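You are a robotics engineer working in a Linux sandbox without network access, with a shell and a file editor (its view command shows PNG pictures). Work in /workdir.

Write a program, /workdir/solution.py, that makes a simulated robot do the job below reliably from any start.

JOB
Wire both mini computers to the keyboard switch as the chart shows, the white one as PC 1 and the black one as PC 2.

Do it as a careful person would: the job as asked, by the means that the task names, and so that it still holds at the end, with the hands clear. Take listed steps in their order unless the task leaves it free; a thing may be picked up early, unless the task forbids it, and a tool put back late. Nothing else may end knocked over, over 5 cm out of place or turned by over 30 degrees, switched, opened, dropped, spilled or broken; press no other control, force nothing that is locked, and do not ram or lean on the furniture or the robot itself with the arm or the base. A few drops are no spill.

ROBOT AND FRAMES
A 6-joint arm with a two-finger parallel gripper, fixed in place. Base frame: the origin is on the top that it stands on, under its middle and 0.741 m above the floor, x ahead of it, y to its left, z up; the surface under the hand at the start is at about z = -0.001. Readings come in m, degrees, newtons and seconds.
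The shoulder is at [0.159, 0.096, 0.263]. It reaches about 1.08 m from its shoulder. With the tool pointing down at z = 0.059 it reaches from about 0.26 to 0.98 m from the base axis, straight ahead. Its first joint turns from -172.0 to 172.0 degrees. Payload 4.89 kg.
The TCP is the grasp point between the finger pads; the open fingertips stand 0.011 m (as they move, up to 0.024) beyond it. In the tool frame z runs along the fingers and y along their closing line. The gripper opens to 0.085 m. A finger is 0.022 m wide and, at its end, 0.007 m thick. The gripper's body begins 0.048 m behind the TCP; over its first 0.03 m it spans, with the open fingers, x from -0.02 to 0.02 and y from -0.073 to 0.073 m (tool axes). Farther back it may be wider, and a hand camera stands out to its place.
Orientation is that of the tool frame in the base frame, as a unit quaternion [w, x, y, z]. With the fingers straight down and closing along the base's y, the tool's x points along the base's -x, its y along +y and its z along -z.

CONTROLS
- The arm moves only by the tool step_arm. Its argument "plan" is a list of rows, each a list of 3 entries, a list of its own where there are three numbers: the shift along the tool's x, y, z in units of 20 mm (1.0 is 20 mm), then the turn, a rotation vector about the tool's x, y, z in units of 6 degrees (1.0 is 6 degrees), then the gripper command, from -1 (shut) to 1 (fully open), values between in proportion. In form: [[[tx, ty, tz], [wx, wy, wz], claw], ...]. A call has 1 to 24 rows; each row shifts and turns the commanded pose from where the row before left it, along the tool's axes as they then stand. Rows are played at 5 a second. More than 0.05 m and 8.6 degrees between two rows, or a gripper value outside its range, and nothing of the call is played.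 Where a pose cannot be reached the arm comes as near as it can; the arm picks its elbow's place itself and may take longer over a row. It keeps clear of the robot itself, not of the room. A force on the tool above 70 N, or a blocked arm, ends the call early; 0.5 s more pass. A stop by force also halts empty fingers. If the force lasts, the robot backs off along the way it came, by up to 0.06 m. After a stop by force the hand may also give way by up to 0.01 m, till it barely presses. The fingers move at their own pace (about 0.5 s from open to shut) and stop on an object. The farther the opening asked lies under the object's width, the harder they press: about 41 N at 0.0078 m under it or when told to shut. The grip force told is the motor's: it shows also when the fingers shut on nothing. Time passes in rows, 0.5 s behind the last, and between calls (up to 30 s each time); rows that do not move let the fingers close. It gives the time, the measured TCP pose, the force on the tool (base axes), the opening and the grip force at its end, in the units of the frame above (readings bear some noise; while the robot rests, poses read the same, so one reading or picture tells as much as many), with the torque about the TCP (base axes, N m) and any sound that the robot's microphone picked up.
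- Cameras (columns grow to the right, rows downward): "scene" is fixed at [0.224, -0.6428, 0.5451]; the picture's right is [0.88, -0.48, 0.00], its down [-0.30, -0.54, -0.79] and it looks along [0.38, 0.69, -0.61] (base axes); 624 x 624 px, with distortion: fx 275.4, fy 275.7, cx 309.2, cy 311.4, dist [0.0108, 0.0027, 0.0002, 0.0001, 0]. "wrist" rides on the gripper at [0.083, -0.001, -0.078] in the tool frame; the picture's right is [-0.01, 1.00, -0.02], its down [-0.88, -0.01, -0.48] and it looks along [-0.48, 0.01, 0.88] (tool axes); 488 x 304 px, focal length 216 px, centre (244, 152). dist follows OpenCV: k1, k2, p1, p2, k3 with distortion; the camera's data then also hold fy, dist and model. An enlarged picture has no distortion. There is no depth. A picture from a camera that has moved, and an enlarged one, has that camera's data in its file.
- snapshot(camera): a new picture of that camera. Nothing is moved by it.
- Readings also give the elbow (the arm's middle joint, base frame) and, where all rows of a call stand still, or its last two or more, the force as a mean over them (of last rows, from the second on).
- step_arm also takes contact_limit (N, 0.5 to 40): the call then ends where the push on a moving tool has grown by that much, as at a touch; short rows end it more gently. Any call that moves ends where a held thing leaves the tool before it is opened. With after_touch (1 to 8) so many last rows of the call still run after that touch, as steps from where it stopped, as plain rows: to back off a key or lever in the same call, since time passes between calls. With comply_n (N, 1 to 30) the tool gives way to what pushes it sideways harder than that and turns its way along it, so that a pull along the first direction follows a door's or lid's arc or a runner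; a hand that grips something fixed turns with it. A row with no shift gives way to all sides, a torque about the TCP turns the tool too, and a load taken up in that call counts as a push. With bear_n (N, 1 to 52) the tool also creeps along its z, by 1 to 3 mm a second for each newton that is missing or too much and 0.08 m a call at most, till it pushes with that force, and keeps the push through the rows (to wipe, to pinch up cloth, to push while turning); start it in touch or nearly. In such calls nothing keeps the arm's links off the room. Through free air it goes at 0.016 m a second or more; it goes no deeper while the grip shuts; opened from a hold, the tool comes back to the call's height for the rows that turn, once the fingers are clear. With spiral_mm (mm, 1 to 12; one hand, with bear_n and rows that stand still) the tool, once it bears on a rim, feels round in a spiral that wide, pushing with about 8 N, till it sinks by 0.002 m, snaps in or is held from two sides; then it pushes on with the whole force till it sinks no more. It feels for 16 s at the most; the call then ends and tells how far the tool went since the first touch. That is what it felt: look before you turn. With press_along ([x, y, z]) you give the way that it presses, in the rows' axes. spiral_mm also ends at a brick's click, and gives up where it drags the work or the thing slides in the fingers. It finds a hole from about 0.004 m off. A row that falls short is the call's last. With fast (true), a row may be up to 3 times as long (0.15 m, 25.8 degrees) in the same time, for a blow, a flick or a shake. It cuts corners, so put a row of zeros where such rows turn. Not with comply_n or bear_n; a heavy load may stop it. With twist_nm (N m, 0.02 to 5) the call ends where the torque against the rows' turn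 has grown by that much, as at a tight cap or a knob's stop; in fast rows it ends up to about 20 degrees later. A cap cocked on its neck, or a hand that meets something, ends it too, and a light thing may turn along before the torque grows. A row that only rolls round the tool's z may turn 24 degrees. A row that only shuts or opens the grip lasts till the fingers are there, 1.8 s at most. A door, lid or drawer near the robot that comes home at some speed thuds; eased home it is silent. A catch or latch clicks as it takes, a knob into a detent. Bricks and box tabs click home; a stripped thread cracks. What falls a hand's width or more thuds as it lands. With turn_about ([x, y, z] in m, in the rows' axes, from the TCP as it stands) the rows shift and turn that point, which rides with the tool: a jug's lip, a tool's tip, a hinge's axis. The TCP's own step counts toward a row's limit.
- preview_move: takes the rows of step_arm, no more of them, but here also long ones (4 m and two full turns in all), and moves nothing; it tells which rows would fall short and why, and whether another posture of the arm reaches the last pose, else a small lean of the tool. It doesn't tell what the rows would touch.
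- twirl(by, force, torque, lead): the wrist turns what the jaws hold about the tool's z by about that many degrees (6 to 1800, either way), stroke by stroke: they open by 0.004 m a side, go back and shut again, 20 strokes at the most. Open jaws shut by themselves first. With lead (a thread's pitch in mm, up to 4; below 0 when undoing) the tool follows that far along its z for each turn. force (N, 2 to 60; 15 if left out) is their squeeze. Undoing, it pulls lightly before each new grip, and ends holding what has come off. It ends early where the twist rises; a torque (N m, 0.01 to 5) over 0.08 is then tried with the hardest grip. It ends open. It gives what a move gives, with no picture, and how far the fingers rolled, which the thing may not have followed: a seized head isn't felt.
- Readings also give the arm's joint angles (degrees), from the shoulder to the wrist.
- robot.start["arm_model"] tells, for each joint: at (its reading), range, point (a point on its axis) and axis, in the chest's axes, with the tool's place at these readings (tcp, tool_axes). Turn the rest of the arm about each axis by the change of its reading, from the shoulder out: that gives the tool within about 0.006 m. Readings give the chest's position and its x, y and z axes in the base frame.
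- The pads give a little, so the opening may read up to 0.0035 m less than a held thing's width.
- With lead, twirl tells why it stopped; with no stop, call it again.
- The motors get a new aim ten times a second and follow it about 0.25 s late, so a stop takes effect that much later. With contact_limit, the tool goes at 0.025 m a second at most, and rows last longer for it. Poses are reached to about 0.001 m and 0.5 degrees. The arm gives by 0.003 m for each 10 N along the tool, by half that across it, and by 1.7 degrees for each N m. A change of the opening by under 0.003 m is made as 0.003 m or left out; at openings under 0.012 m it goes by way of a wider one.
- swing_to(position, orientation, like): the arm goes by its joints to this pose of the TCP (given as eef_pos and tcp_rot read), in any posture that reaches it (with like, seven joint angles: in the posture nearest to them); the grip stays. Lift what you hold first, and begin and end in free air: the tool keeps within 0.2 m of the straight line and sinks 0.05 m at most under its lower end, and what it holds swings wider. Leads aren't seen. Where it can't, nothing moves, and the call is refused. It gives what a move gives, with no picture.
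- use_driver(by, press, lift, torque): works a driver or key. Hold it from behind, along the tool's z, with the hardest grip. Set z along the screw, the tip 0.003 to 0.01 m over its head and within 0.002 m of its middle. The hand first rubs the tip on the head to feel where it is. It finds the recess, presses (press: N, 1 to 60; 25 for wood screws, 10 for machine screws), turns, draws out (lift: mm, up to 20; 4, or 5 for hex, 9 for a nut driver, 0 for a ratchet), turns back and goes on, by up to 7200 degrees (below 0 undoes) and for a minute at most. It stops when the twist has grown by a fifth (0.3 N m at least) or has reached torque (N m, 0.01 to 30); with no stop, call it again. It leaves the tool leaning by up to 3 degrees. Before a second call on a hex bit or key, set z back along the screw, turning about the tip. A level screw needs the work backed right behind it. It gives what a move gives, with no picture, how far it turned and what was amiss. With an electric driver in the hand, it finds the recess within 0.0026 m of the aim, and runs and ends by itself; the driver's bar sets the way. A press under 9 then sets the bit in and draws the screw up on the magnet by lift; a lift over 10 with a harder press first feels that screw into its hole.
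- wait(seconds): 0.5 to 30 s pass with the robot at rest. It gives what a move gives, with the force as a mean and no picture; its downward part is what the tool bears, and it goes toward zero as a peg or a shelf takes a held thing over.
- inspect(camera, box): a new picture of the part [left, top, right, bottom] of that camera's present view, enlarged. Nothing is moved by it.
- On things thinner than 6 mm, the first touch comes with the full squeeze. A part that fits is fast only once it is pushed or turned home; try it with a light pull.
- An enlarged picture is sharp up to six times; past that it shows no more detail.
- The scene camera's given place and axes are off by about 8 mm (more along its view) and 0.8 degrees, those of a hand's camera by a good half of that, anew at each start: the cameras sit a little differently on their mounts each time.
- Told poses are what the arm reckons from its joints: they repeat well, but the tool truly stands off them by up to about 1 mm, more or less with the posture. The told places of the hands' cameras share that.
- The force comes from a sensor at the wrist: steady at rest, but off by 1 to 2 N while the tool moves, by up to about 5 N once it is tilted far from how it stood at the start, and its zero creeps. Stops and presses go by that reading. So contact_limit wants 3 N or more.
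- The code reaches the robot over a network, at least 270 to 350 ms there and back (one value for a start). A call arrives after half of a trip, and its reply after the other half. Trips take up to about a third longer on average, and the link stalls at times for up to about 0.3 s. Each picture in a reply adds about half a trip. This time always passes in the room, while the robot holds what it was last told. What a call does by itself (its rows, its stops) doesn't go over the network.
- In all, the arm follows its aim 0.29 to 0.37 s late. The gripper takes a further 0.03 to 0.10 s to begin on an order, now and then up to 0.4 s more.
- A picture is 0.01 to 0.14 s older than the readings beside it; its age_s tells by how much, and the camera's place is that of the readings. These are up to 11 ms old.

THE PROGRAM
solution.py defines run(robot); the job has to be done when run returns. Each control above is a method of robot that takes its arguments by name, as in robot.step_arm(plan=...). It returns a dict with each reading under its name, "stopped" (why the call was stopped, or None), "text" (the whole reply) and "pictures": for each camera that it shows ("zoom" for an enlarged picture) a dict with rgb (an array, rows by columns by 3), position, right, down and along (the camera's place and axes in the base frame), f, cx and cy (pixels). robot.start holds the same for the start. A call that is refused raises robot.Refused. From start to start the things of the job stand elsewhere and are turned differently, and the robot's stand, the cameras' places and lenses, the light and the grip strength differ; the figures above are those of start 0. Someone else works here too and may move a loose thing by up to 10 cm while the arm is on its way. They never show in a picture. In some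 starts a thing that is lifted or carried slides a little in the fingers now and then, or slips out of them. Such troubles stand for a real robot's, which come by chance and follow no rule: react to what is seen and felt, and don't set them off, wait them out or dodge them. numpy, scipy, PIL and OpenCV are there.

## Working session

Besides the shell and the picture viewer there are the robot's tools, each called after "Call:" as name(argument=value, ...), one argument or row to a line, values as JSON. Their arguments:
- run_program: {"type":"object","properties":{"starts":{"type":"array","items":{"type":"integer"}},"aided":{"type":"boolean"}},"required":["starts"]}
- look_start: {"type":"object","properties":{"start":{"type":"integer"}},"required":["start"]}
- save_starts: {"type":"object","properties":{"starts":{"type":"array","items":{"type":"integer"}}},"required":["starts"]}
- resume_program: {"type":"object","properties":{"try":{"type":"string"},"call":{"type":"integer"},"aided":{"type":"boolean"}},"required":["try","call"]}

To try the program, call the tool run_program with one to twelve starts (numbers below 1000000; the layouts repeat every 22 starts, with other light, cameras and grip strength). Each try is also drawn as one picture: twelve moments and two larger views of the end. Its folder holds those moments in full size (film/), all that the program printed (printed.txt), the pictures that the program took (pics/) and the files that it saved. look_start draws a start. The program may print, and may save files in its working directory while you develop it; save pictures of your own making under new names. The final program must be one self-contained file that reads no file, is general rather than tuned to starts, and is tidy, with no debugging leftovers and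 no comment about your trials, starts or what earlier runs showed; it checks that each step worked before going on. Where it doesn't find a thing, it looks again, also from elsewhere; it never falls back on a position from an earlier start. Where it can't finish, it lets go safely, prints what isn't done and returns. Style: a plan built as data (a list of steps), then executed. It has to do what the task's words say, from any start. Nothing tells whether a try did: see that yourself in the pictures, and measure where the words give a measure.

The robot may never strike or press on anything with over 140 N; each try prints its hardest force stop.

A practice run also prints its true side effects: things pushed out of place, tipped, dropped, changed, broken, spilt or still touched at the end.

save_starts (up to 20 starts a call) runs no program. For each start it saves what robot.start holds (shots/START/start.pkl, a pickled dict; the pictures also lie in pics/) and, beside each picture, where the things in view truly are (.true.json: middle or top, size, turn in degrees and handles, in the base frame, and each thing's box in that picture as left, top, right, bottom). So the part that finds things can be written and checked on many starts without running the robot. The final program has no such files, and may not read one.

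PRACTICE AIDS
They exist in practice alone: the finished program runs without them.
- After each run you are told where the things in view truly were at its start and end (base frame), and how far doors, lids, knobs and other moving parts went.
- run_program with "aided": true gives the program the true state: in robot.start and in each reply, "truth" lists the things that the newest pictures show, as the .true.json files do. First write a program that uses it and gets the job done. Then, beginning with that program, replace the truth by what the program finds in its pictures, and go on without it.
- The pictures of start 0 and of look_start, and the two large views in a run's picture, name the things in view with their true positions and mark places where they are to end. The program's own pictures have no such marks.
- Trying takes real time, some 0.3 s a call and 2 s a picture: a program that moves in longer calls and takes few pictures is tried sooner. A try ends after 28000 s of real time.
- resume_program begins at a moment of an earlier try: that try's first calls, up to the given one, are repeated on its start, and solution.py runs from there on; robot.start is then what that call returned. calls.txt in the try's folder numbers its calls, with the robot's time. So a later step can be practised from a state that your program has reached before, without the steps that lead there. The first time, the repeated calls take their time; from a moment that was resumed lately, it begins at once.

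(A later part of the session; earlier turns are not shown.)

```bash
cd /workdir/dev; wc -l *.py; cat mk.sh; cat p1_base.py p2_arm.py
```

```text
    18 e1.py
    28 e10.py
    43 e2.py
    31 e3.py
    23 e4.py
    22 e5.py
    35 e6.py
    52 e7.py
    12 e8.py
    19 e9.py
     4 ed.py
    20 geo.py
    13 mont.py
    46 off.py
   100 p1_base.py
   221 p2_arm.py
   111 p3_camera.py
   362 p4_devices.py
   284 p5_leads.py
   707 p6_job.py
    13 plot.py
    11 q.py
    50 shim.py
  1785 sol.py
    25 t1.py
    29 t2.py
    76 t3.py
    19 t4.py
    12 t5.py
    18 t6.py
    49 xlib.py
    25 xlib2.py
  4263 total
#!/bin/bash
cd /workdir/dev
cat p1_base.py p2_arm.py p3_camera.py p4_devices.py p5_leads.py p6_job.py > sol.py
if [ "$1" = final ]; then grep -v '#DEV' sol.py > ../solution.py; else cat sol.py shim.py > ../solution.py; fi
python3 -c "import ast;ast.parse(open('/workdir/solution.py').read())" && python3 -c "import sol" && wc -l ../solution.py
"""Wire a white and a black mini computer to a keyboard switch.

The hand camera is calibrated on the switch's lettering, the eight sockets are
triangulated and the four leads are traced.  From that a list of steps (one
plug, one socket each) is built and executed.  Lengths are in metres, forces in
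newtons and angles in degrees.
"""
import itertools
from dataclasses import dataclass, field, replace

import cv2
import numpy as np
from scipy import ndimage, optimize, special
from scipy.spatial.transform import Rotation

UP = np.array([0.0, 0.0, 1.0])
MM = 0.001


class Failed(Exception):
    """Something that was tried did not work."""


# ---------------------------------------------------------------- geometry

def unit(vector):
    return vector / np.linalg.norm(vector, axis=-1, keepdims=True)


def wrap(angle):
    return (angle + 180.0) % 360.0 - 180.0


def toward(heading):
    return np.array([np.cos(np.radians(heading)), np.sin(np.radians(heading)), 0.0])


def heading_of(vector):
    return np.degrees(np.arctan2(vector[1], vector[0]))


def turn(rotation_vector):
    return Rotation.from_rotvec(rotation_vector, degrees=True).as_matrix()


def turn_between(first, second):
    """Rotation vector, in the first axes, that leads to the second axes."""
    return Rotation.from_matrix(first.T @ second).as_rotvec(degrees=True)


def level_axes(heading):
    """Axes with x along the heading and z up."""
    return turn(UP * heading)


def tool_axes(heading, lean):
    """Fingers down, camera side toward the heading, wrist leaning back from it."""
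    return level_axes(heading) @ turn([0, -lean, 0]) @ np.diag([1.0, -1.0, -1.0])


def box_corners(low, high):
    return np.array(list(itertools.product(*zip(low, high))), float)


def box_distance(points, low, high):
    """Signed distance from points to an axis-aligned box."""
    excess = np.maximum(np.asarray(low) - points, points - np.asarray(high))
    return np.linalg.norm(np.maximum(excess, 0), axis=-1) + np.minimum(excess.max(-1), 0)


def is_near(place, places, distance):
    return any(np.linalg.norm(place - other) < distance for other in places)


@dataclass(eq=False)
class Pose:
    place: np.ndarray = field(default_factory=lambda: np.zeros(3))
    axes: np.ndarray = field(default_factory=lambda: np.eye(3))

    def out(self, points):
        """Points of this frame, in its parent frame."""
        return self.place + np.asarray(points) @ self.axes.T

    def into(self, points):
        return (np.asarray(points) - self.place) @ self.axes

    def __matmul__(self, other):
        return Pose(self.out(other.place), self.axes @ other.axes)

    def inverse(self):
        return Pose(-self.place @ self.axes, self.axes.T)

    def shifted(self, shift):
        return Pose(self.place + shift, self.axes)

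    @property
    def heading(self):
        return heading_of(self.axes[:, 0])


# --------------------------------------------------------------------- arm

FULL_OPENING = 0.085
FINGER_END = 0.024
FINGER_ADVANCE = 0.0006
FINGER_HALF_WIDTH = 0.011
FINGER_THICKNESS = 0.007
MOUNTING_PLATE = ((-0.16, -0.22, 0.06), (0.15, 0.13, 0.10))
MAST = ((-0.13, -0.19, 0.1), (-0.05, -0.115, 2))
WRIST_TO_COLUMN = 0.15
COLUMN_RADIUS = 0.076
SHOULDER_RADIUS = 0.085


def hand_spheres(opening):
    """Rows of x, y, z, radius in the tool frame that fill the hand above its fingertips."""
    rows = [(0.078, 0, -0.088, 0.024), (0.052, 0, -0.108, 0.012)]
    rows += [(0, 0, z, 0.042) for z in (-0.125, -0.155, -0.185)]
    rows += [(-0.046, y, z, 0.013) for y in (-0.008, 0.008) for z in (-0.082, -0.11)]
    for side, x in itertools.product((-1, 1), (-0.008, 0.008)):
        pad = opening / 2
        knuckle, crank = np.array([pad + 0.018, -0.022]), np.array([0.054, -0.069])
        rows += [(x, side * (pad + 0.0035), z, 0.0035) for z in (0.012, 0.0, -0.01)]
        rows += [(x / 4, side * (pad + 0.009), z, 0.005) for z in (0.01, -0.004)]
        rows += [(x, side * y, z, 0.01) for y, z in np.linspace(knuckle, crank, 5)]
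        rows += [(x, side * 0.018, z, 0.012) for z in (-0.03, -0.055, -0.08)]
    return np.array(rows)


class Kinematics:
    """The arm with its elbow up.  A posture is: first joint, the wrist's distance
    and height from the shoulder, and the three wrist angles."""

    def __init__(self, start):
        model = start["arm_model"]
        point, axis = np.array(model["point"]), np.array(model["axis"])
        self.root = point[0] + start["chest position"]
        self.offset = (point[5] - point[0]) @ axis[1]
        self.upper = np.linalg.norm(np.cross(point[3] - point[1], axis[1]))
        self.fore = np.linalg.norm(np.cross(point[4] - point[3], axis[1]))
        self.wrist = abs((point[6] - point[5]) @ axis[5])
        self.hand = (model["tcp"] - point[5]) @ axis[6]
        self.roll_limit = model["range"][6][1]

    def posture(self, pose):
        along = pose.axes[:, 2]
        centre = pose.place - self.hand * along - self.root
        sine = self.offset / max(np.hypot(*centre[:2]), self.offset)
        first = heading_of(centre) - np.degrees(np.arcsin(sine))
        out, side = toward(first), toward(first + 90)
        link = unit(np.cross(along, side))
        wrist = centre - self.wrist * link
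        return np.array([first, wrist @ out, wrist[2], heading_of([link @ out, link[2]]),
                         np.degrees(np.arcsin(along @ side)),
                         heading_of([-link @ pose.axes[:, 0], link @ pose.axes[:, 1]])])

    def pose(self, posture):
        first, distance, height, pitch, sway, roll = posture
        axes = tool_axes(first, pitch) @ turn([sway, 0, 0])
        place = (self.root + distance * toward(first) + self.offset * toward(first + 90)
                 + height * UP + self.wrist * axes[:, 0] + self.hand * axes[:, 2])
        return Pose(place, axes @ turn([0, 0, roll + 180]))

    def reach_margin(self, posture):
        _, distance, height, _, _, roll = posture
        return min(np.hypot(max(distance, 0), max(height - 0.02, 0)) - WRIST_TO_COLUMN,
                   self.upper + self.fore - 0.012 - np.hypot(distance, height),
                   (self.roll_limit - 3 - abs(roll)) * 0.01)

    def link_spheres(self, posture):
        first, distance, height, pitch, _, _ = posture
        out, side = toward(first), self.offset * toward(first + 90)
        span = np.hypot(distance, height)
        cosine = (span ** 2 + self.upper ** 2 - self.fore ** 2) / (2 * span * self.upper)
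        rise = np.arctan2(height, distance) + np.arccos(np.clip(cosine, -1, 1))
        elbow = self.upper * (np.cos(rise) * out + np.sin(rise) * UP)
        wrist = distance * out + height * UP
        centre = wrist + side + self.wrist * tool_axes(first, pitch)[:, 0]
        places = np.vstack([np.linspace(side + 0.4 * elbow, side + elbow, 5),
                            np.linspace(elbow, wrist, 6), wrist + side, centre,
                            np.linspace(elbow - side / 10, elbow + 1.15 * side, 4)])
        return np.column_stack([places + self.root, np.full(len(places), 0.055)])


class Arm:
    """Keeps the commanded pose, knows the obstacles and moves between them."""

    def __init__(self, robot):
        self.robot = robot
        self.model = Kinematics(robot.start)
        base = Pose(np.zeros(3), np.eye(3))
        self.obstacles = {"plate": (base, *MOUNTING_PLATE), "mast": (base, *MAST)}
        self.claw = 1.0
        self.heard = []
        self.barred = []
        self.note(robot.start)
        self.aim = self.pose

    def note(self, reply):
        w, x, y, z = reply["tcp_rot"]
        self.pose = Pose(np.array(reply["eef_pos"]), Rotation.from_quat([x, y, z, w]).as_matrix())
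        self.force = np.array(reply.get("mean force") or reply["force"])
        self.opening = reply["opening"]
        if reply.get("heard"):
            self.heard.append(str(reply["heard"]))

    def snapped(self):
        return any("snap" in sound or "click" in sound for sound in self.heard)

    def clearance(self, pose, opening=None):
        """Least room that arm and hand have at a pose; below zero it cannot be taken."""
        posture = self.model.posture(pose)
        hand = hand_spheres(self.opening if opening is None else opening)
        hand[:, :3] = pose.out(hand[:, :3])
        spheres = np.vstack([hand, self.model.link_spheres(posture)])
        column = hand[:, :3] - self.model.root
        column[:, 2] = np.maximum(column[:, 2] - 0.02, 0)
        shoulder = hand[:, :3] - self.model.root - self.model.offset * toward(posture[0] + 90)
        rooms = [(np.linalg.norm(offsets, axis=1) - hand[:, 3]).min() - radius
                 for offsets, radius in ((column, COLUMN_RADIUS), (shoulder, SHOULDER_RADIUS))]
        rooms.append(self.model.reach_margin(posture))
        rooms += [np.linalg.norm(pose.place - other.place) - 0.01
                  + np.linalg.norm(turn_between(pose.axes, other.axes)) * 0.004 for other in self.barred]
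        for frame, low, high in self.obstacles.values():
            rooms.append((box_distance(frame.into(spheres[:, :3]), low, high) - spheres[:, 3]).min())
        return min(rooms)

    def rows(self, poses):
        return [[(here.into(there.place) / 0.02).tolist(),
                 (turn_between(here.axes, there.axes) / 6).tolist(), self.claw]
                for here, there in zip([self.aim] + poses, poses)]

    def follow(self, poses, **options):
        """Goes through the poses; returns False if a force, a block or the reach ended it early."""
        for index in range(0, len(poses), 24):
            part = poses[index:index + 24]
            try:
                reply = self.robot.step_arm(plan=self.rows(part), **options)
            except self.robot.Refused as reason:
                raise Failed(f"a move was refused ({reason})") from reason
            self.note(reply)
            if "out of reach" in reply["text"]:
                self.rest()
                self.aim = self.pose
                self.barred.append(self.pose)
                log('short', reply["text"][-100:])  #DEV
                return False
            if reply["stopped"]:
                self.aim = self.pose if "measured" in reply["stopped"] else self.nearest_on(part)
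                return False
            self.aim = part[-1]
        return True

    def nearest_on(self, poses):
        """The pose on the way through the poses that is nearest to where the tool stands."""
        way = [pose for ends in zip([self.aim] + poses, poses) for pose in self.line(*ends, 0.1 * MM)]
        return min(way, key=lambda pose: np.linalg.norm(pose.place - self.pose.place))

    def line(self, start, goal, step):
        swing = turn_between(start.axes, goal.axes)
        shift = goal.place - start.place
        count = int(max(np.linalg.norm(shift) / step, np.linalg.norm(swing) / 7)) + 1
        return [Pose(start.place + part * shift, start.axes @ turn(part * swing))
                for part in np.arange(1, count + 1) / count]

    def arc(self, start, goal, step):
        """Poses from start to goal along which the posture changes evenly."""
        ends = self.model.posture(start), self.model.posture(goal)
        rough = [self.model.pose(posture) for posture in np.linspace(*ends, 9)]
        rate = max(max(np.linalg.norm(b.place - a.place) / step,
                       np.linalg.norm(turn_between(a.axes, b.axes)) / 7)
                   for a, b in zip(rough, rough[1:]))
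        between = np.linspace(*ends, int(8 * rate) + 2)[1:-1]
        return [self.model.pose(posture) for posture in between] + [goal]

    def keeps_clear(self, poses, room):
        """Whether a way has so much room, or at least about as much as the arm has now."""
        needed = min(room, self.clearance(self.aim) - 2 * MM)
        return all(self.clearance(pose) >= needed for pose in poses)

    def route(self, goal, step):
        """The lowest way to the goal that keeps clear, or None."""
        room = min(0.01, self.clearance(goal) - 2 * MM)
        lowest = min(self.aim.place[2], goal.place[2])
        heights = lowest + np.array([0, 0.03, 0.06, 0.1, 0.15, 0.22, 0.3])
        for height, way in itertools.product(heights, (self.line, self.arc)):
            start, end = (pose.shifted(UP * max(height - pose.place[2], 0))
                          for pose in (self.aim, goal))
            poses = way(start, end, step)
            if start.place[2] > self.aim.place[2]:
                poses = self.line(self.aim, start, step) + poses
            if end.place[2] > goal.place[2]:
                poses += self.line(end, goal, step)
            if self.keeps_clear(poses, room):
                return poses
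        return None

    def travel(self, goal, step=0.035, **options):
        poses = self.route(goal, step)
        if poses is None:
            raise Failed("no clear way for the arm")
        if not self.follow(poses, **options) or np.linalg.norm(self.pose.place - goal.place) > 0.01:
            raise Failed("the arm did not get through")
        self.settle()

    def settle(self):
        """Moves are relative, so the commanded pose creeps; in free air the reading corrects it."""
        self.aim = Pose(self.aim.place + 0.6 * (self.pose.place - self.aim.place),
                        self.aim.axes @ turn(0.3 * turn_between(self.aim.axes, self.pose.axes)))

    def slide(self, goal, step=0.01, **options):
        return self.follow(self.line(self.aim, goal, step), **options)

    def grip(self, opening):
        self.claw = float(np.clip(2 * opening / FULL_OPENING - 1, -1, 1))
        self.follow([self.aim])

    def rest(self):
        self.note(self.robot.wait(seconds=0.5))
```

```bash
cd /workdir/dev; cat p3_camera.py p4_devices.py
```

```text
# ------------------------------------------------------------------ camera

SIGHT_ANGLE = 17.0


class View:
    """A picture and the camera that took it.  The mount error (shift, rotation
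    vector) is shared by all views of a camera and improves with calibration."""

    def __init__(self, picture, mount_error=np.zeros(6)):
        self.rgb = np.asarray(picture["rgb"], np.float32)
        axes = np.column_stack([picture[name] for name in ("right", "down", "along")])
        self.told = Pose(np.array(picture["position"]), Rotation.from_matrix(axes).as_matrix())
        self.focal = picture["f"]
        self.middle = np.array([picture["cx"], picture["cy"]]) - 0.5
        self.size = np.array(self.rgb.shape[1::-1])
        self.mount_error = mount_error

    @property
    def camera(self):
        return self.told @ Pose(self.mount_error[:3], turn(self.mount_error[3:]))

    def project(self, points):
        seen = self.camera.into(points)
        return self.middle + self.focal * seen[..., :2] / np.maximum(seen[..., 2:], 1e-3)

    def on_level(self, pixels, height):
        """Where the rays through the pixels meet a level plane."""
        camera = self.camera
        flat = (pixels - self.middle) / self.focal
        rays = np.column_stack([flat, np.ones(len(flat))]) @ camera.axes.T
        return camera.place + rays * (height - camera.place[2]) / np.minimum(rays[:, 2:], -1e-3)

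    def shows(self, points):
        pixels = self.project(points)
        return np.all((pixels >= 0) & (pixels <= self.size - 1), axis=-1)

    def sample(self, image, points):
        """Values of an image of this view at a grid of points in space."""
        pixels = self.project(points).astype(np.float32)
        return cv2.remap(image, pixels[..., 0], pixels[..., 1], cv2.INTER_LINEAR)

    def grey(self):
        return self.rgb @ np.float32([0.3, 0.59, 0.11])

    def tint(self, colour):
        """How strongly each pixel has a colour, once the light's cast is taken out."""
        sparse = self.rgb[::3, ::3].reshape(-1, 3) + 1
        level = sparse.mean(1, keepdims=True)
        lit = level[:, 0] >= np.median(level)
        red, green, blue = np.moveaxis(self.rgb / np.median((sparse / level)[lit], axis=0), 2, 0)
        excess = {"red": red - green - np.maximum(green - blue, 0),
                  "blue": blue - red,
                  "orange": np.minimum(red, 1.25 * green) - blue}[colour]
        return excess / (red + green + blue + 20)


def plane_grid(middle, right, down, width, height, pitch):
    """Points of a picture that is laid flat on a plane."""
    across, along = (np.arange(-round(size / pitch / 2), round(size / pitch / 2) + 1) * pitch
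                     for size in (width, height))
    return middle + across[None, :, None] * right + along[:, None, None] * down


def best_match(image, template):
    """Correlation and (row, column) of the template's middle where it fits best."""
    _, score, _, (column, row) = cv2.minMaxLoc(
        cv2.matchTemplate(image, template, cv2.TM_CCOEFF_NORMED))
    return score, (row + template.shape[0] // 2, column + template.shape[1] // 2)


class HandCamera:
    def __init__(self, robot, arm):
        self.robot = robot
        self.arm = arm
        self.mount_error = np.zeros(6)
        self.finder = View(robot.start["pictures"]["wrist"], self.mount_error)
        self.mount = arm.pose.inverse() @ self.finder.told

    def viewpoint(self, target, heading, slant, distance, sight=SIGHT_ANGLE):
        """Tool pose that sees the target past the fingers, slant degrees off the vertical."""
        axes = tool_axes(heading, slant + sight)
        place = target - distance * tool_axes(heading, slant)[:, 2]
        return Pose(place - axes @ self.mount.place, axes)

    def face(self, target, heading, slant, distance, sight=SIGHT_ANGLE):
        """Goes to the free viewpoint that is most like the one asked for."""
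        changes = itertools.product((0, 15, -15, 30, -30, 50, -50, 80, -80),
                                    (0, 10, -10, 20, -20), (0, 0.03, 0.06, 0.1, 0.16))
        for swing, tilt, back in sorted(changes, key=lambda c: abs(c[0]) + 2 * abs(c[1]) + 400 * c[2]):
            pose = self.viewpoint(target, heading + swing, slant + tilt, distance + back, sight)
            if self.arm.clearance(pose) > 0.015 and self.arm.route(pose, 0.035):
                self.arm.travel(pose)
                self.arm.rest()
                return
        raise Failed("no free viewpoint")

    def picture(self, points=None):
        """The whole view, or the part of it that holds the points, enlarged."""
        size = self.finder.size
        low, high = np.zeros(2), size
        if points is not None:
            self.finder.told = self.arm.pose @ self.mount
            pixels = self.finder.project(points)
            half = size / 2 * np.clip((np.ptp(pixels, axis=0) / size).max(), 1 / 6, 1)
            middle = np.clip((pixels.min(0) + pixels.max(0)) / 2, half, size - half)
            low, high = middle - half, middle + half
        reply = self.robot.inspect(camera="wrist", box=[int(round(edge)) for edge in (*low, *high)])
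        return View(reply["pictures"]["zoom"], self.mount_error)


# ----------------------------------------------------------------- devices
# Nominal measures in mm, from the foot of the middle of a device's front; their
# scale is measured.  The bench frame lies there for the switch: x along the
# fronts, y into the sockets.  A device is named by its side: -1, 0 or 1.

SOCKET_HEIGHT = 40
SWITCH_HEIGHT = 80
PORT_PAIRS = ((-1, -24, 24), (0, -78, -32), (0, 32, 78), (1, -24, 24))
SWITCH_CASE = ((-104, 0, 0), (104, 98, SWITCH_HEIGHT))
COMPUTER_CASE = ((-61, 0, 0), (61, 118, 72))
COMPUTER_SEARCH = (0.235, 0.3, 0.17)
HOLES = {"red": (15.15, 5.6), "blue": (13.2, 5.6)}
RIM = 0.67
SWITCH_TITLE = (("P", -86.5, -69.1), ("C", -67.2, -47.6), ("1", -37.2, -22.4),
                ("P", 23.4, 40.8), ("C", 42.7, 62.3), ("2", 71.9, 86.9))
TITLE_MIDDLES = np.array([(x, y, SWITCH_HEIGHT) for x, y in (
    (-78.9, 25.4), (-58.3, 23.5), (-30.1, 22.3), (30.6, 25.4), (51.2, 23.5), (79.4, 22.9))])
TITLE_MIDDLE = (0, 23.3, SWITCH_HEIGHT)
TITLE_HEIGHT = 21
LABELS = {"red": (("V", -16.3, -9.2), ("I", -8.5, -6.9), ("D", -5.6, 0.9), ("E", 2.1, 8.0),
                  ("O", 8.8, 16.3)),
          "blue": (("U", -11.1, -4.5), ("S", -3.5, 3.1), ("B", 4.3, 11.2))}
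LABEL_HEIGHT = 7.7
LABEL_ABOVE_SOCKET = 14.2
TITLE_VIEWS = ((0, 0, 0, 0.26, 12), (0, -55, 22, 0.24, 17), (0, 55, 22, 0.24, 17),
               (0, 0, -10, 0.17, 24))
BASELINE_VIEWS = ((-130, 0, 8, 0.2, 22), (130, 0, 8, 0.2, 22))
SWITCH_VIEWS = ((30, 50, 0.23), (0, 62, 0.25), (-25, 48, 0.23))
COMPUTER_VIEWS = ((25, 50, 0.22), (0, 58, 0.23), (0, 25, 0.2))
SPARE_VIEWS = ((15, 40, 0.2), (-20, 45, 0.22), (40, 55, 0.25))


@dataclass(eq=False)
class Socket:
    device: str
    colour: str
    pose: Pose

    def __str__(self):
        return f"the {'video' if self.colour == 'red' else 'USB'} socket of {self.device}"


@dataclass
class Bench:
    frame: Pose
    scale: float
    middles: dict = field(default_factory=lambda: {s: s * COMPUTER_SEARCH[0] for s in (-1, 0, 1)})
    sockets: list = field(default_factory=list)

    def at(self, nominal, side=0):
        return self.frame.out(np.asarray(nominal) * self.scale * MM + (self.middles[side], 0, 0))

    @property
    def inward(self):
        return self.frame.heading + 90

    @property
    def table(self):
        return self.frame.place[2]

    def cases(self):
        return [self.frame.into(self.at(COMPUTER_CASE if side else SWITCH_CASE, side))
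                for side in self.middles]

    def obstacles(self):
        """The cases, the table, and the room behind them that chart and wall may take."""
        boxes = self.cases() + [((-2, -2, -1), (2, 2, 0)), ((-2, 0.32, 0), (2, 1, 2)),
                                ((-0.3, 0.1, 0), (0.3, 0.4, 0.1)),
                                ((-0.3, 0.14, 0), (0.3, 0.4, 0.2)),
                                ((-0.3, 0.19, 0), (0.3, 0.4, 0.29))]
        return {index: (self.frame, *box) for index, box in enumerate(boxes)}

    def fit(self, nominal, measured):
        """Takes the level frame and the scale that suit measured points of the switch."""
        model, seen = ((points[:, 0] + 1j * points[:, 1]) for points in (nominal * MM, measured))
        model = model - model.mean()
        factor = np.vdot(model, seen - seen.mean()) / np.vdot(model, model)
        axes = level_axes(np.angle(factor, deg=True))
        self.scale = abs(factor)
        self.frame = Pose(measured.mean(0) - axes @ nominal.mean(0) * self.scale * MM, axes)


def draw_letters(canvas, letters, row, height, pitch):
    """Draws bold capitals, each between its left and right edge, about the middle column."""
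    for letter, left, right in letters:
        glyph = np.zeros((140, 140), np.uint8)
        cv2.putText(glyph, letter, (20, 115), cv2.FONT_HERSHEY_SIMPLEX, 4, 255, 20)
        x, y, wide, high = cv2.boundingRect(glyph)
        first, last = (round(canvas.shape[1] / 2 + edge / pitch) for edge in (left, right))
        top, bottom = (round(row + 0.5 + side * height / pitch / 2) for side in (-1, 1))
        canvas[top:bottom, first:last] = cv2.resize(
            glyph[y:y + high, x:x + wide], (last - first, bottom - top),
            interpolation=cv2.INTER_AREA) / 255


def find_title(view):
    """A rough bench from the orange 'PC 1 | PC 2' on the switch's top, or None."""
    pitch = 2
    title = np.zeros((111, 111), np.float32)
    draw_letters(title, SWITCH_TITLE, 55, TITLE_HEIGHT, pitch)
    title[45:66, 55] = 0.7
    title = cv2.GaussianBlur(title, (0, 0), 1.0)
    under = np.append(view.camera.place[:2], SWITCH_HEIGHT * MM)
    grid = plane_grid(under, toward(0), toward(-90), 1.1, 1.1, pitch * MM)
    orange = view.sample(np.clip(view.tint("orange") - 0.05, 0, 0.15), grid)
    orange[::2, ::2] += 0.004
    found = []
    for heading, scale in itertools.product(range(0, 360, 4), (0.88, 0.94, 1.0, 1.06)):
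        pattern = cv2.warpAffine(title, cv2.getRotationMatrix2D((55, 55), heading, scale), (111, 111))
        found.append((*best_match(orange, pattern), heading, scale))
    score, cell, heading, scale = max(found)
    if score < 0.55:
        return None
    axes = level_axes(heading)
    return Bench(Pose(grid[cell] - axes @ TITLE_MIDDLE * scale * MM, axes), scale)


def title_marks(view, bench):
    """Pixels of the middles of those title letters that show whole, by letter index."""
    pitch = 0.25
    right, inward, _ = bench.frame.axes.T
    grid = plane_grid(bench.at(TITLE_MIDDLE), right, -inward, 0.25, 0.1, pitch * bench.scale * MM)
    orange = view.sample(view.tint("orange"), grid)
    title = np.zeros((111, 741), np.float32)
    draw_letters(title, SWITCH_TITLE, 55, TITLE_HEIGHT, pitch)
    score, cell = best_match(cv2.GaussianBlur(np.clip(orange, 0, None), (0, 0), 5),
                             cv2.GaussianBlur(title, (0, 0), 5))
    if score < 0.45:
        return {}
    peak = cv2.dilate(cv2.GaussianBlur(orange, (0, 0), 2), np.ones((25, 25), np.uint8))
    count, _, stats, middles = cv2.connectedComponentsWithStats(
        np.uint8(orange > np.maximum(0.45 * peak, 0.04)))
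    expected = bench.at(TITLE_MIDDLES) + grid[cell] - bench.at(TITLE_MIDDLE)
    marks = {}
    for blob in range(1, count):
        wide, high = stats[blob, 2:4] * pitch
        place = grid[0, 0] + (right * middles[blob, 0] - inward * middles[blob, 1]) * pitch * bench.scale * MM
        misses = np.linalg.norm(expected - place, axis=1)
        _, left, right_edge = SWITCH_TITLE[misses.argmin()]
        if misses.min() < 8 * MM and abs(high - TITLE_HEIGHT) < 3 and abs(wide - right_edge + left) < 3:
            marks[int(misses.argmin())] = view.project(place)
    return marks


def label_patterns(letters, width, pitch):
    """Pictures of a label, each with whether the case is lighter than the lettering."""
    label = np.zeros((round(5 / pitch) * 2 + 1, round(width / pitch / 2) * 2 + 1), np.float32)
    draw_letters(label, letters, len(label) // 2, LABEL_HEIGHT, pitch)
    label = cv2.GaussianBlur(label, (0, 0), 1.2)
    return (label, False), (-label, True)


def find_computer(view, bench, side):
    """How far along the fronts a computer's pair of labels shows, or None."""
    pitch, size = 0.5, bench.scale * MM
    letters = [(letter, left + middle, right + middle)
               for colour, middle in zip(LABELS, PORT_PAIRS[0][1:])
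               for letter, left, right in LABELS[colour]]
    grid = plane_grid(bench.at((0, 0, SOCKET_HEIGHT + LABEL_ABOVE_SOCKET), side),
                      bench.frame.axes[:, 0], -UP, 170 * size, 36 * size, pitch * size)
    image = view.sample(view.grey(), grid)
    score, cell = max(best_match(image, label) for label, _ in label_patterns(letters, 86, pitch))
    return bench.frame.into(grid[cell])[0] if score > 0.5 else None


def soft_box(x, y, width, height, blur):
    return ((special.erf((x + width / 2) / blur) - special.erf((x - width / 2) / blur))
            * (special.erf((y + height / 2) / blur) - special.erf((y - height / 2) / blur)) / 4)


def read_socket(view, bench, place):
    """Finds a socket near a place by its label and rim.

    Returns its pixel, the colour of lead that the label asks for and whether the
    case is lighter than the lettering; None if it does not show."""
    pitch, size = 0.25, bench.scale * MM
    right, grey = bench.frame.axes[:, 0], view.grey()
    above = UP * LABEL_ABOVE_SOCKET * size
    grid = plane_grid(place + above, right, -UP, 54 * size, 28 * size, pitch * size)
    image = view.sample(grey, grid)
    score, cell, colour, light = max((*best_match(image, label), colour, light) for colour in LABELS
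                                     for label, light in label_patterns(LABELS[colour], 36, pitch))
    middle = grid[cell] - above
    grid = plane_grid(middle, right, -UP, 21 * size, 11 * size, 0.15 * size)
    if score < 0.55 or not view.shows(grid).all():
        return None
    values = view.sample(grey, grid).ravel()
    x, y = (((grid - middle) @ axis).ravel() / size for axis in (right, UP))
    width, height = HOLES[colour]

    def misfit(guess):
        across, upward, blur = x - guess[0], y - guess[1], guess[2]
        parts = np.column_stack([np.ones_like(x), x, y, soft_box(across, upward, width, height, blur),
                                 soft_box(across, upward, width + 2 * RIM, height + 2 * RIM, blur)])
        return parts @ np.linalg.lstsq(parts, values, rcond=None)[0] - values

    fit = optimize.least_squares(misfit, [0, 0, 0.4], bounds=([-2, -2, 0.1], [2, 2, 1.2]))
    if fit.fun.var() > 0.5 * values.var() or np.abs(fit.x[:2]).max() > 1.2:
        return None
    return view.project(middle + (fit.x[0] * right + fit.x[1] * UP) * size), colour, light


def adjust(camera, sightings, guesses):
    """Solves for the hand camera's mount error and the sighted points together.

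    A sighting is (view, point index, pixel, weight)."""
    by_view = {}
    for view, *rest in sightings:
        by_view.setdefault(view, []).append(rest)
    groups = [(view, *map(np.array, zip(*rows))) for view, rows in by_view.items()]

    def misfit(values):
        camera.mount_error[:] = values[:6]
        points = values[6:].reshape(-1, 3)
        parts = [values[:3] * 0.02, values[3:6] * 0.0002, (points - guesses).ravel() * 0.003]
        for view, indices, pixels, weights in groups:
            distances = np.linalg.norm(points[indices] - view.told.place, axis=1)
            parts.append(((view.project(points[indices]) - pixels)
                          * (weights * distances / view.focal)[:, None]).ravel())
        return np.concatenate(parts) / MM

    fit = optimize.least_squares(misfit, np.append(camera.mount_error, guesses), x_scale="jac",
                                 loss="soft_l1", f_scale=0.15, max_nfev=40)
    misfit(fit.x)
    return fit.x[6:].reshape(-1, 3)


def search_bearings(robot):
    """Bearings at which to look for the switch: first where the scene camera sees red."""
    view = View(robot.start["pictures"]["scene"])
    pixels = np.argwhere(view.tint("red") > 0.07)[:, ::-1]
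    places = view.on_level(pixels, 0.0)
    places = places[np.linalg.norm(places, axis=1) < 0.95]
    if len(places) < 20:
        places = np.array([robot.start["eef_pos"]])
    first = heading_of(unit(places).mean(0))
    bearings = [wrap(first + change) for change in (0, -25, 25, -60, 60, -100, 100)]
    return [bearing for bearing in bearings if -80 < bearing < 150]


def find_switch(robot, arm, camera):
    arm.slide(arm.aim.shifted(UP * max(0.38 - arm.aim.place[2], 0)), 0.03)
    for bearing in search_bearings(robot):
        for swing in (90, 150):
            arm.travel(Pose(0.5 * toward(bearing - 8) + 0.38 * UP, tool_axes(bearing + swing, 10)))
            bench = find_title(camera.picture())
            if bench is not None:
                return bench
    raise Failed("the keyboard switch was not found")


class BenchSurvey:
    """Collects sightings of the title letters and the sockets, and solves for them."""

    LETTERS = len(TITLE_MIDDLES)
    NOMINAL = np.vstack([TITLE_MIDDLES, [(x, 0, SOCKET_HEIGHT) for pair in PORT_PAIRS for x in pair[1:]]])
    SIDES = np.append(np.zeros(LETTERS, int), np.repeat([pair[0] for pair in PORT_PAIRS], 2))

    def __init__(self, arm, camera, bench):
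        self.arm, self.camera, self.bench = arm, camera, bench
        self.title_views = []
        self.socket_views = []
        self.readings = {}
        self.measured = {}
        arm.obstacles.update(bench.obstacles())

    def points(self):
        return np.array([self.measured.get(index, self.bench.at(nominal, side))
                         for index, (nominal, side) in enumerate(zip(self.NOMINAL, self.SIDES))])

    def shoot_title(self):
        corners = box_corners((-105, -5, SWITCH_HEIGHT), (105, 52, SWITCH_HEIGHT))
        self.title_views.append(self.camera.picture(self.bench.at(corners)))

    def look_at_title(self, aside, swing, *viewpoint):
        self.camera.face(self.bench.at(np.add(TITLE_MIDDLE, (aside, 0, 0))),
                         self.bench.inward + swing, *viewpoint)
        self.shoot_title()

    def face_front(self, side, middle, swing, *viewpoint):
        self.camera.face(self.bench.at((middle, 0, SOCKET_HEIGHT + 12), side),
                         self.bench.inward + swing, *viewpoint)

    def shoot_front(self, side, left, right):
        return self.camera.picture(self.bench.at(box_corners((left, 0, 28), (right, 0, 66)), side))

    def look_at_ports(self, pairs, *viewpoint):
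        middle = np.mean([PORT_PAIRS[pair][1:] for pair in pairs])
        self.face_front(PORT_PAIRS[pairs[0]][0], middle, *viewpoint)
        for pair in pairs:
            side, left, right = PORT_PAIRS[pair]
            self.socket_views.append((self.shoot_front(side, left - 25, right + 25), pair))

    def look_for_computer(self, side):
        for viewpoint, distance in itertools.product(COMPUTER_VIEWS, COMPUTER_SEARCH):
            self.bench.middles[side] = side * distance
            self.face_front(side, 0, *viewpoint)
            middle = find_computer(self.shoot_front(side, -85, 85), self.bench, side)
            if middle is not None:
                self.bench.middles[side] = middle
                self.arm.obstacles.update(self.bench.obstacles())
                return
        raise Failed("a computer was not found")

    def solve(self):
        points = self.points()
        sightings = [(view, index, pixel, 0.4) for view in self.title_views
                     for index, pixel in title_marks(view, self.bench).items()]
        self.readings = {index: [] for index in range(self.LETTERS, len(points))}
        for (view, pair), port in itertools.product(self.socket_views, (0, 1)):
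            index = self.LETTERS + 2 * pair + port
            reading = read_socket(view, self.bench, points[index])
            if reading is not None:
                sightings.append((view, index, reading[0], 1.0))
                self.readings[index].append(reading[1:])
        fixed = np.bincount([sighting[1] for sighting in sightings], minlength=len(points)) >= 2
        on_switch = fixed & (self.SIDES == 0)
        if on_switch.sum() < 3:
            raise Failed("the switch's lettering could not be measured")
        points = adjust(self.camera, sightings, points)
        self.measured = {index: points[index] for index in np.flatnonzero(fixed)}
        self.bench.fit(self.NOMINAL[on_switch], points[on_switch])
        self.arm.obstacles.update(self.bench.obstacles())

    def unsure_pairs(self):
        return sorted({(index - self.LETTERS) // 2 for index, readings in self.readings.items()
                       if len(readings) < 2 or len(set(readings)) > 1})

    def run(self):
        for viewpoint in TITLE_VIEWS:
            self.look_at_title(*viewpoint)
        self.solve()
        for viewpoint in BASELINE_VIEWS:
            self.look_at_title(*viewpoint)
        for viewpoint in SWITCH_VIEWS:
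            self.look_at_ports((1, 2), *viewpoint)
            self.shoot_title()
        self.solve()
        for pair in (0, 3):
            self.look_for_computer(PORT_PAIRS[pair][0])
            for viewpoint in COMPUTER_VIEWS:
                self.look_at_ports((pair,), *viewpoint)
        self.solve()
        for viewpoint in SPARE_VIEWS:
            for pair in self.unsure_pairs():
                self.look_at_ports((pair,), *viewpoint)
                self.solve()
        self.name_sockets()

    def name_sockets(self):
        for index, readings in self.readings.items():
            if len(readings) < 2:
                raise Failed("a socket was not found")
            colour, light = max(readings, key=readings.count)
            computer = "the white computer" if light else "the black computer"
            device = {1: "PC 1", 2: "PC 2"}.get((index - self.LETTERS) // 2, computer)
            pose = Pose(self.measured[index], level_axes(self.bench.inward))
            self.bench.sockets.append(Socket(device, colour, pose))
        if len({str(socket) for socket in self.bench.sockets}) < len(self.readings):
            raise Failed("the sockets could not be told apart")
```

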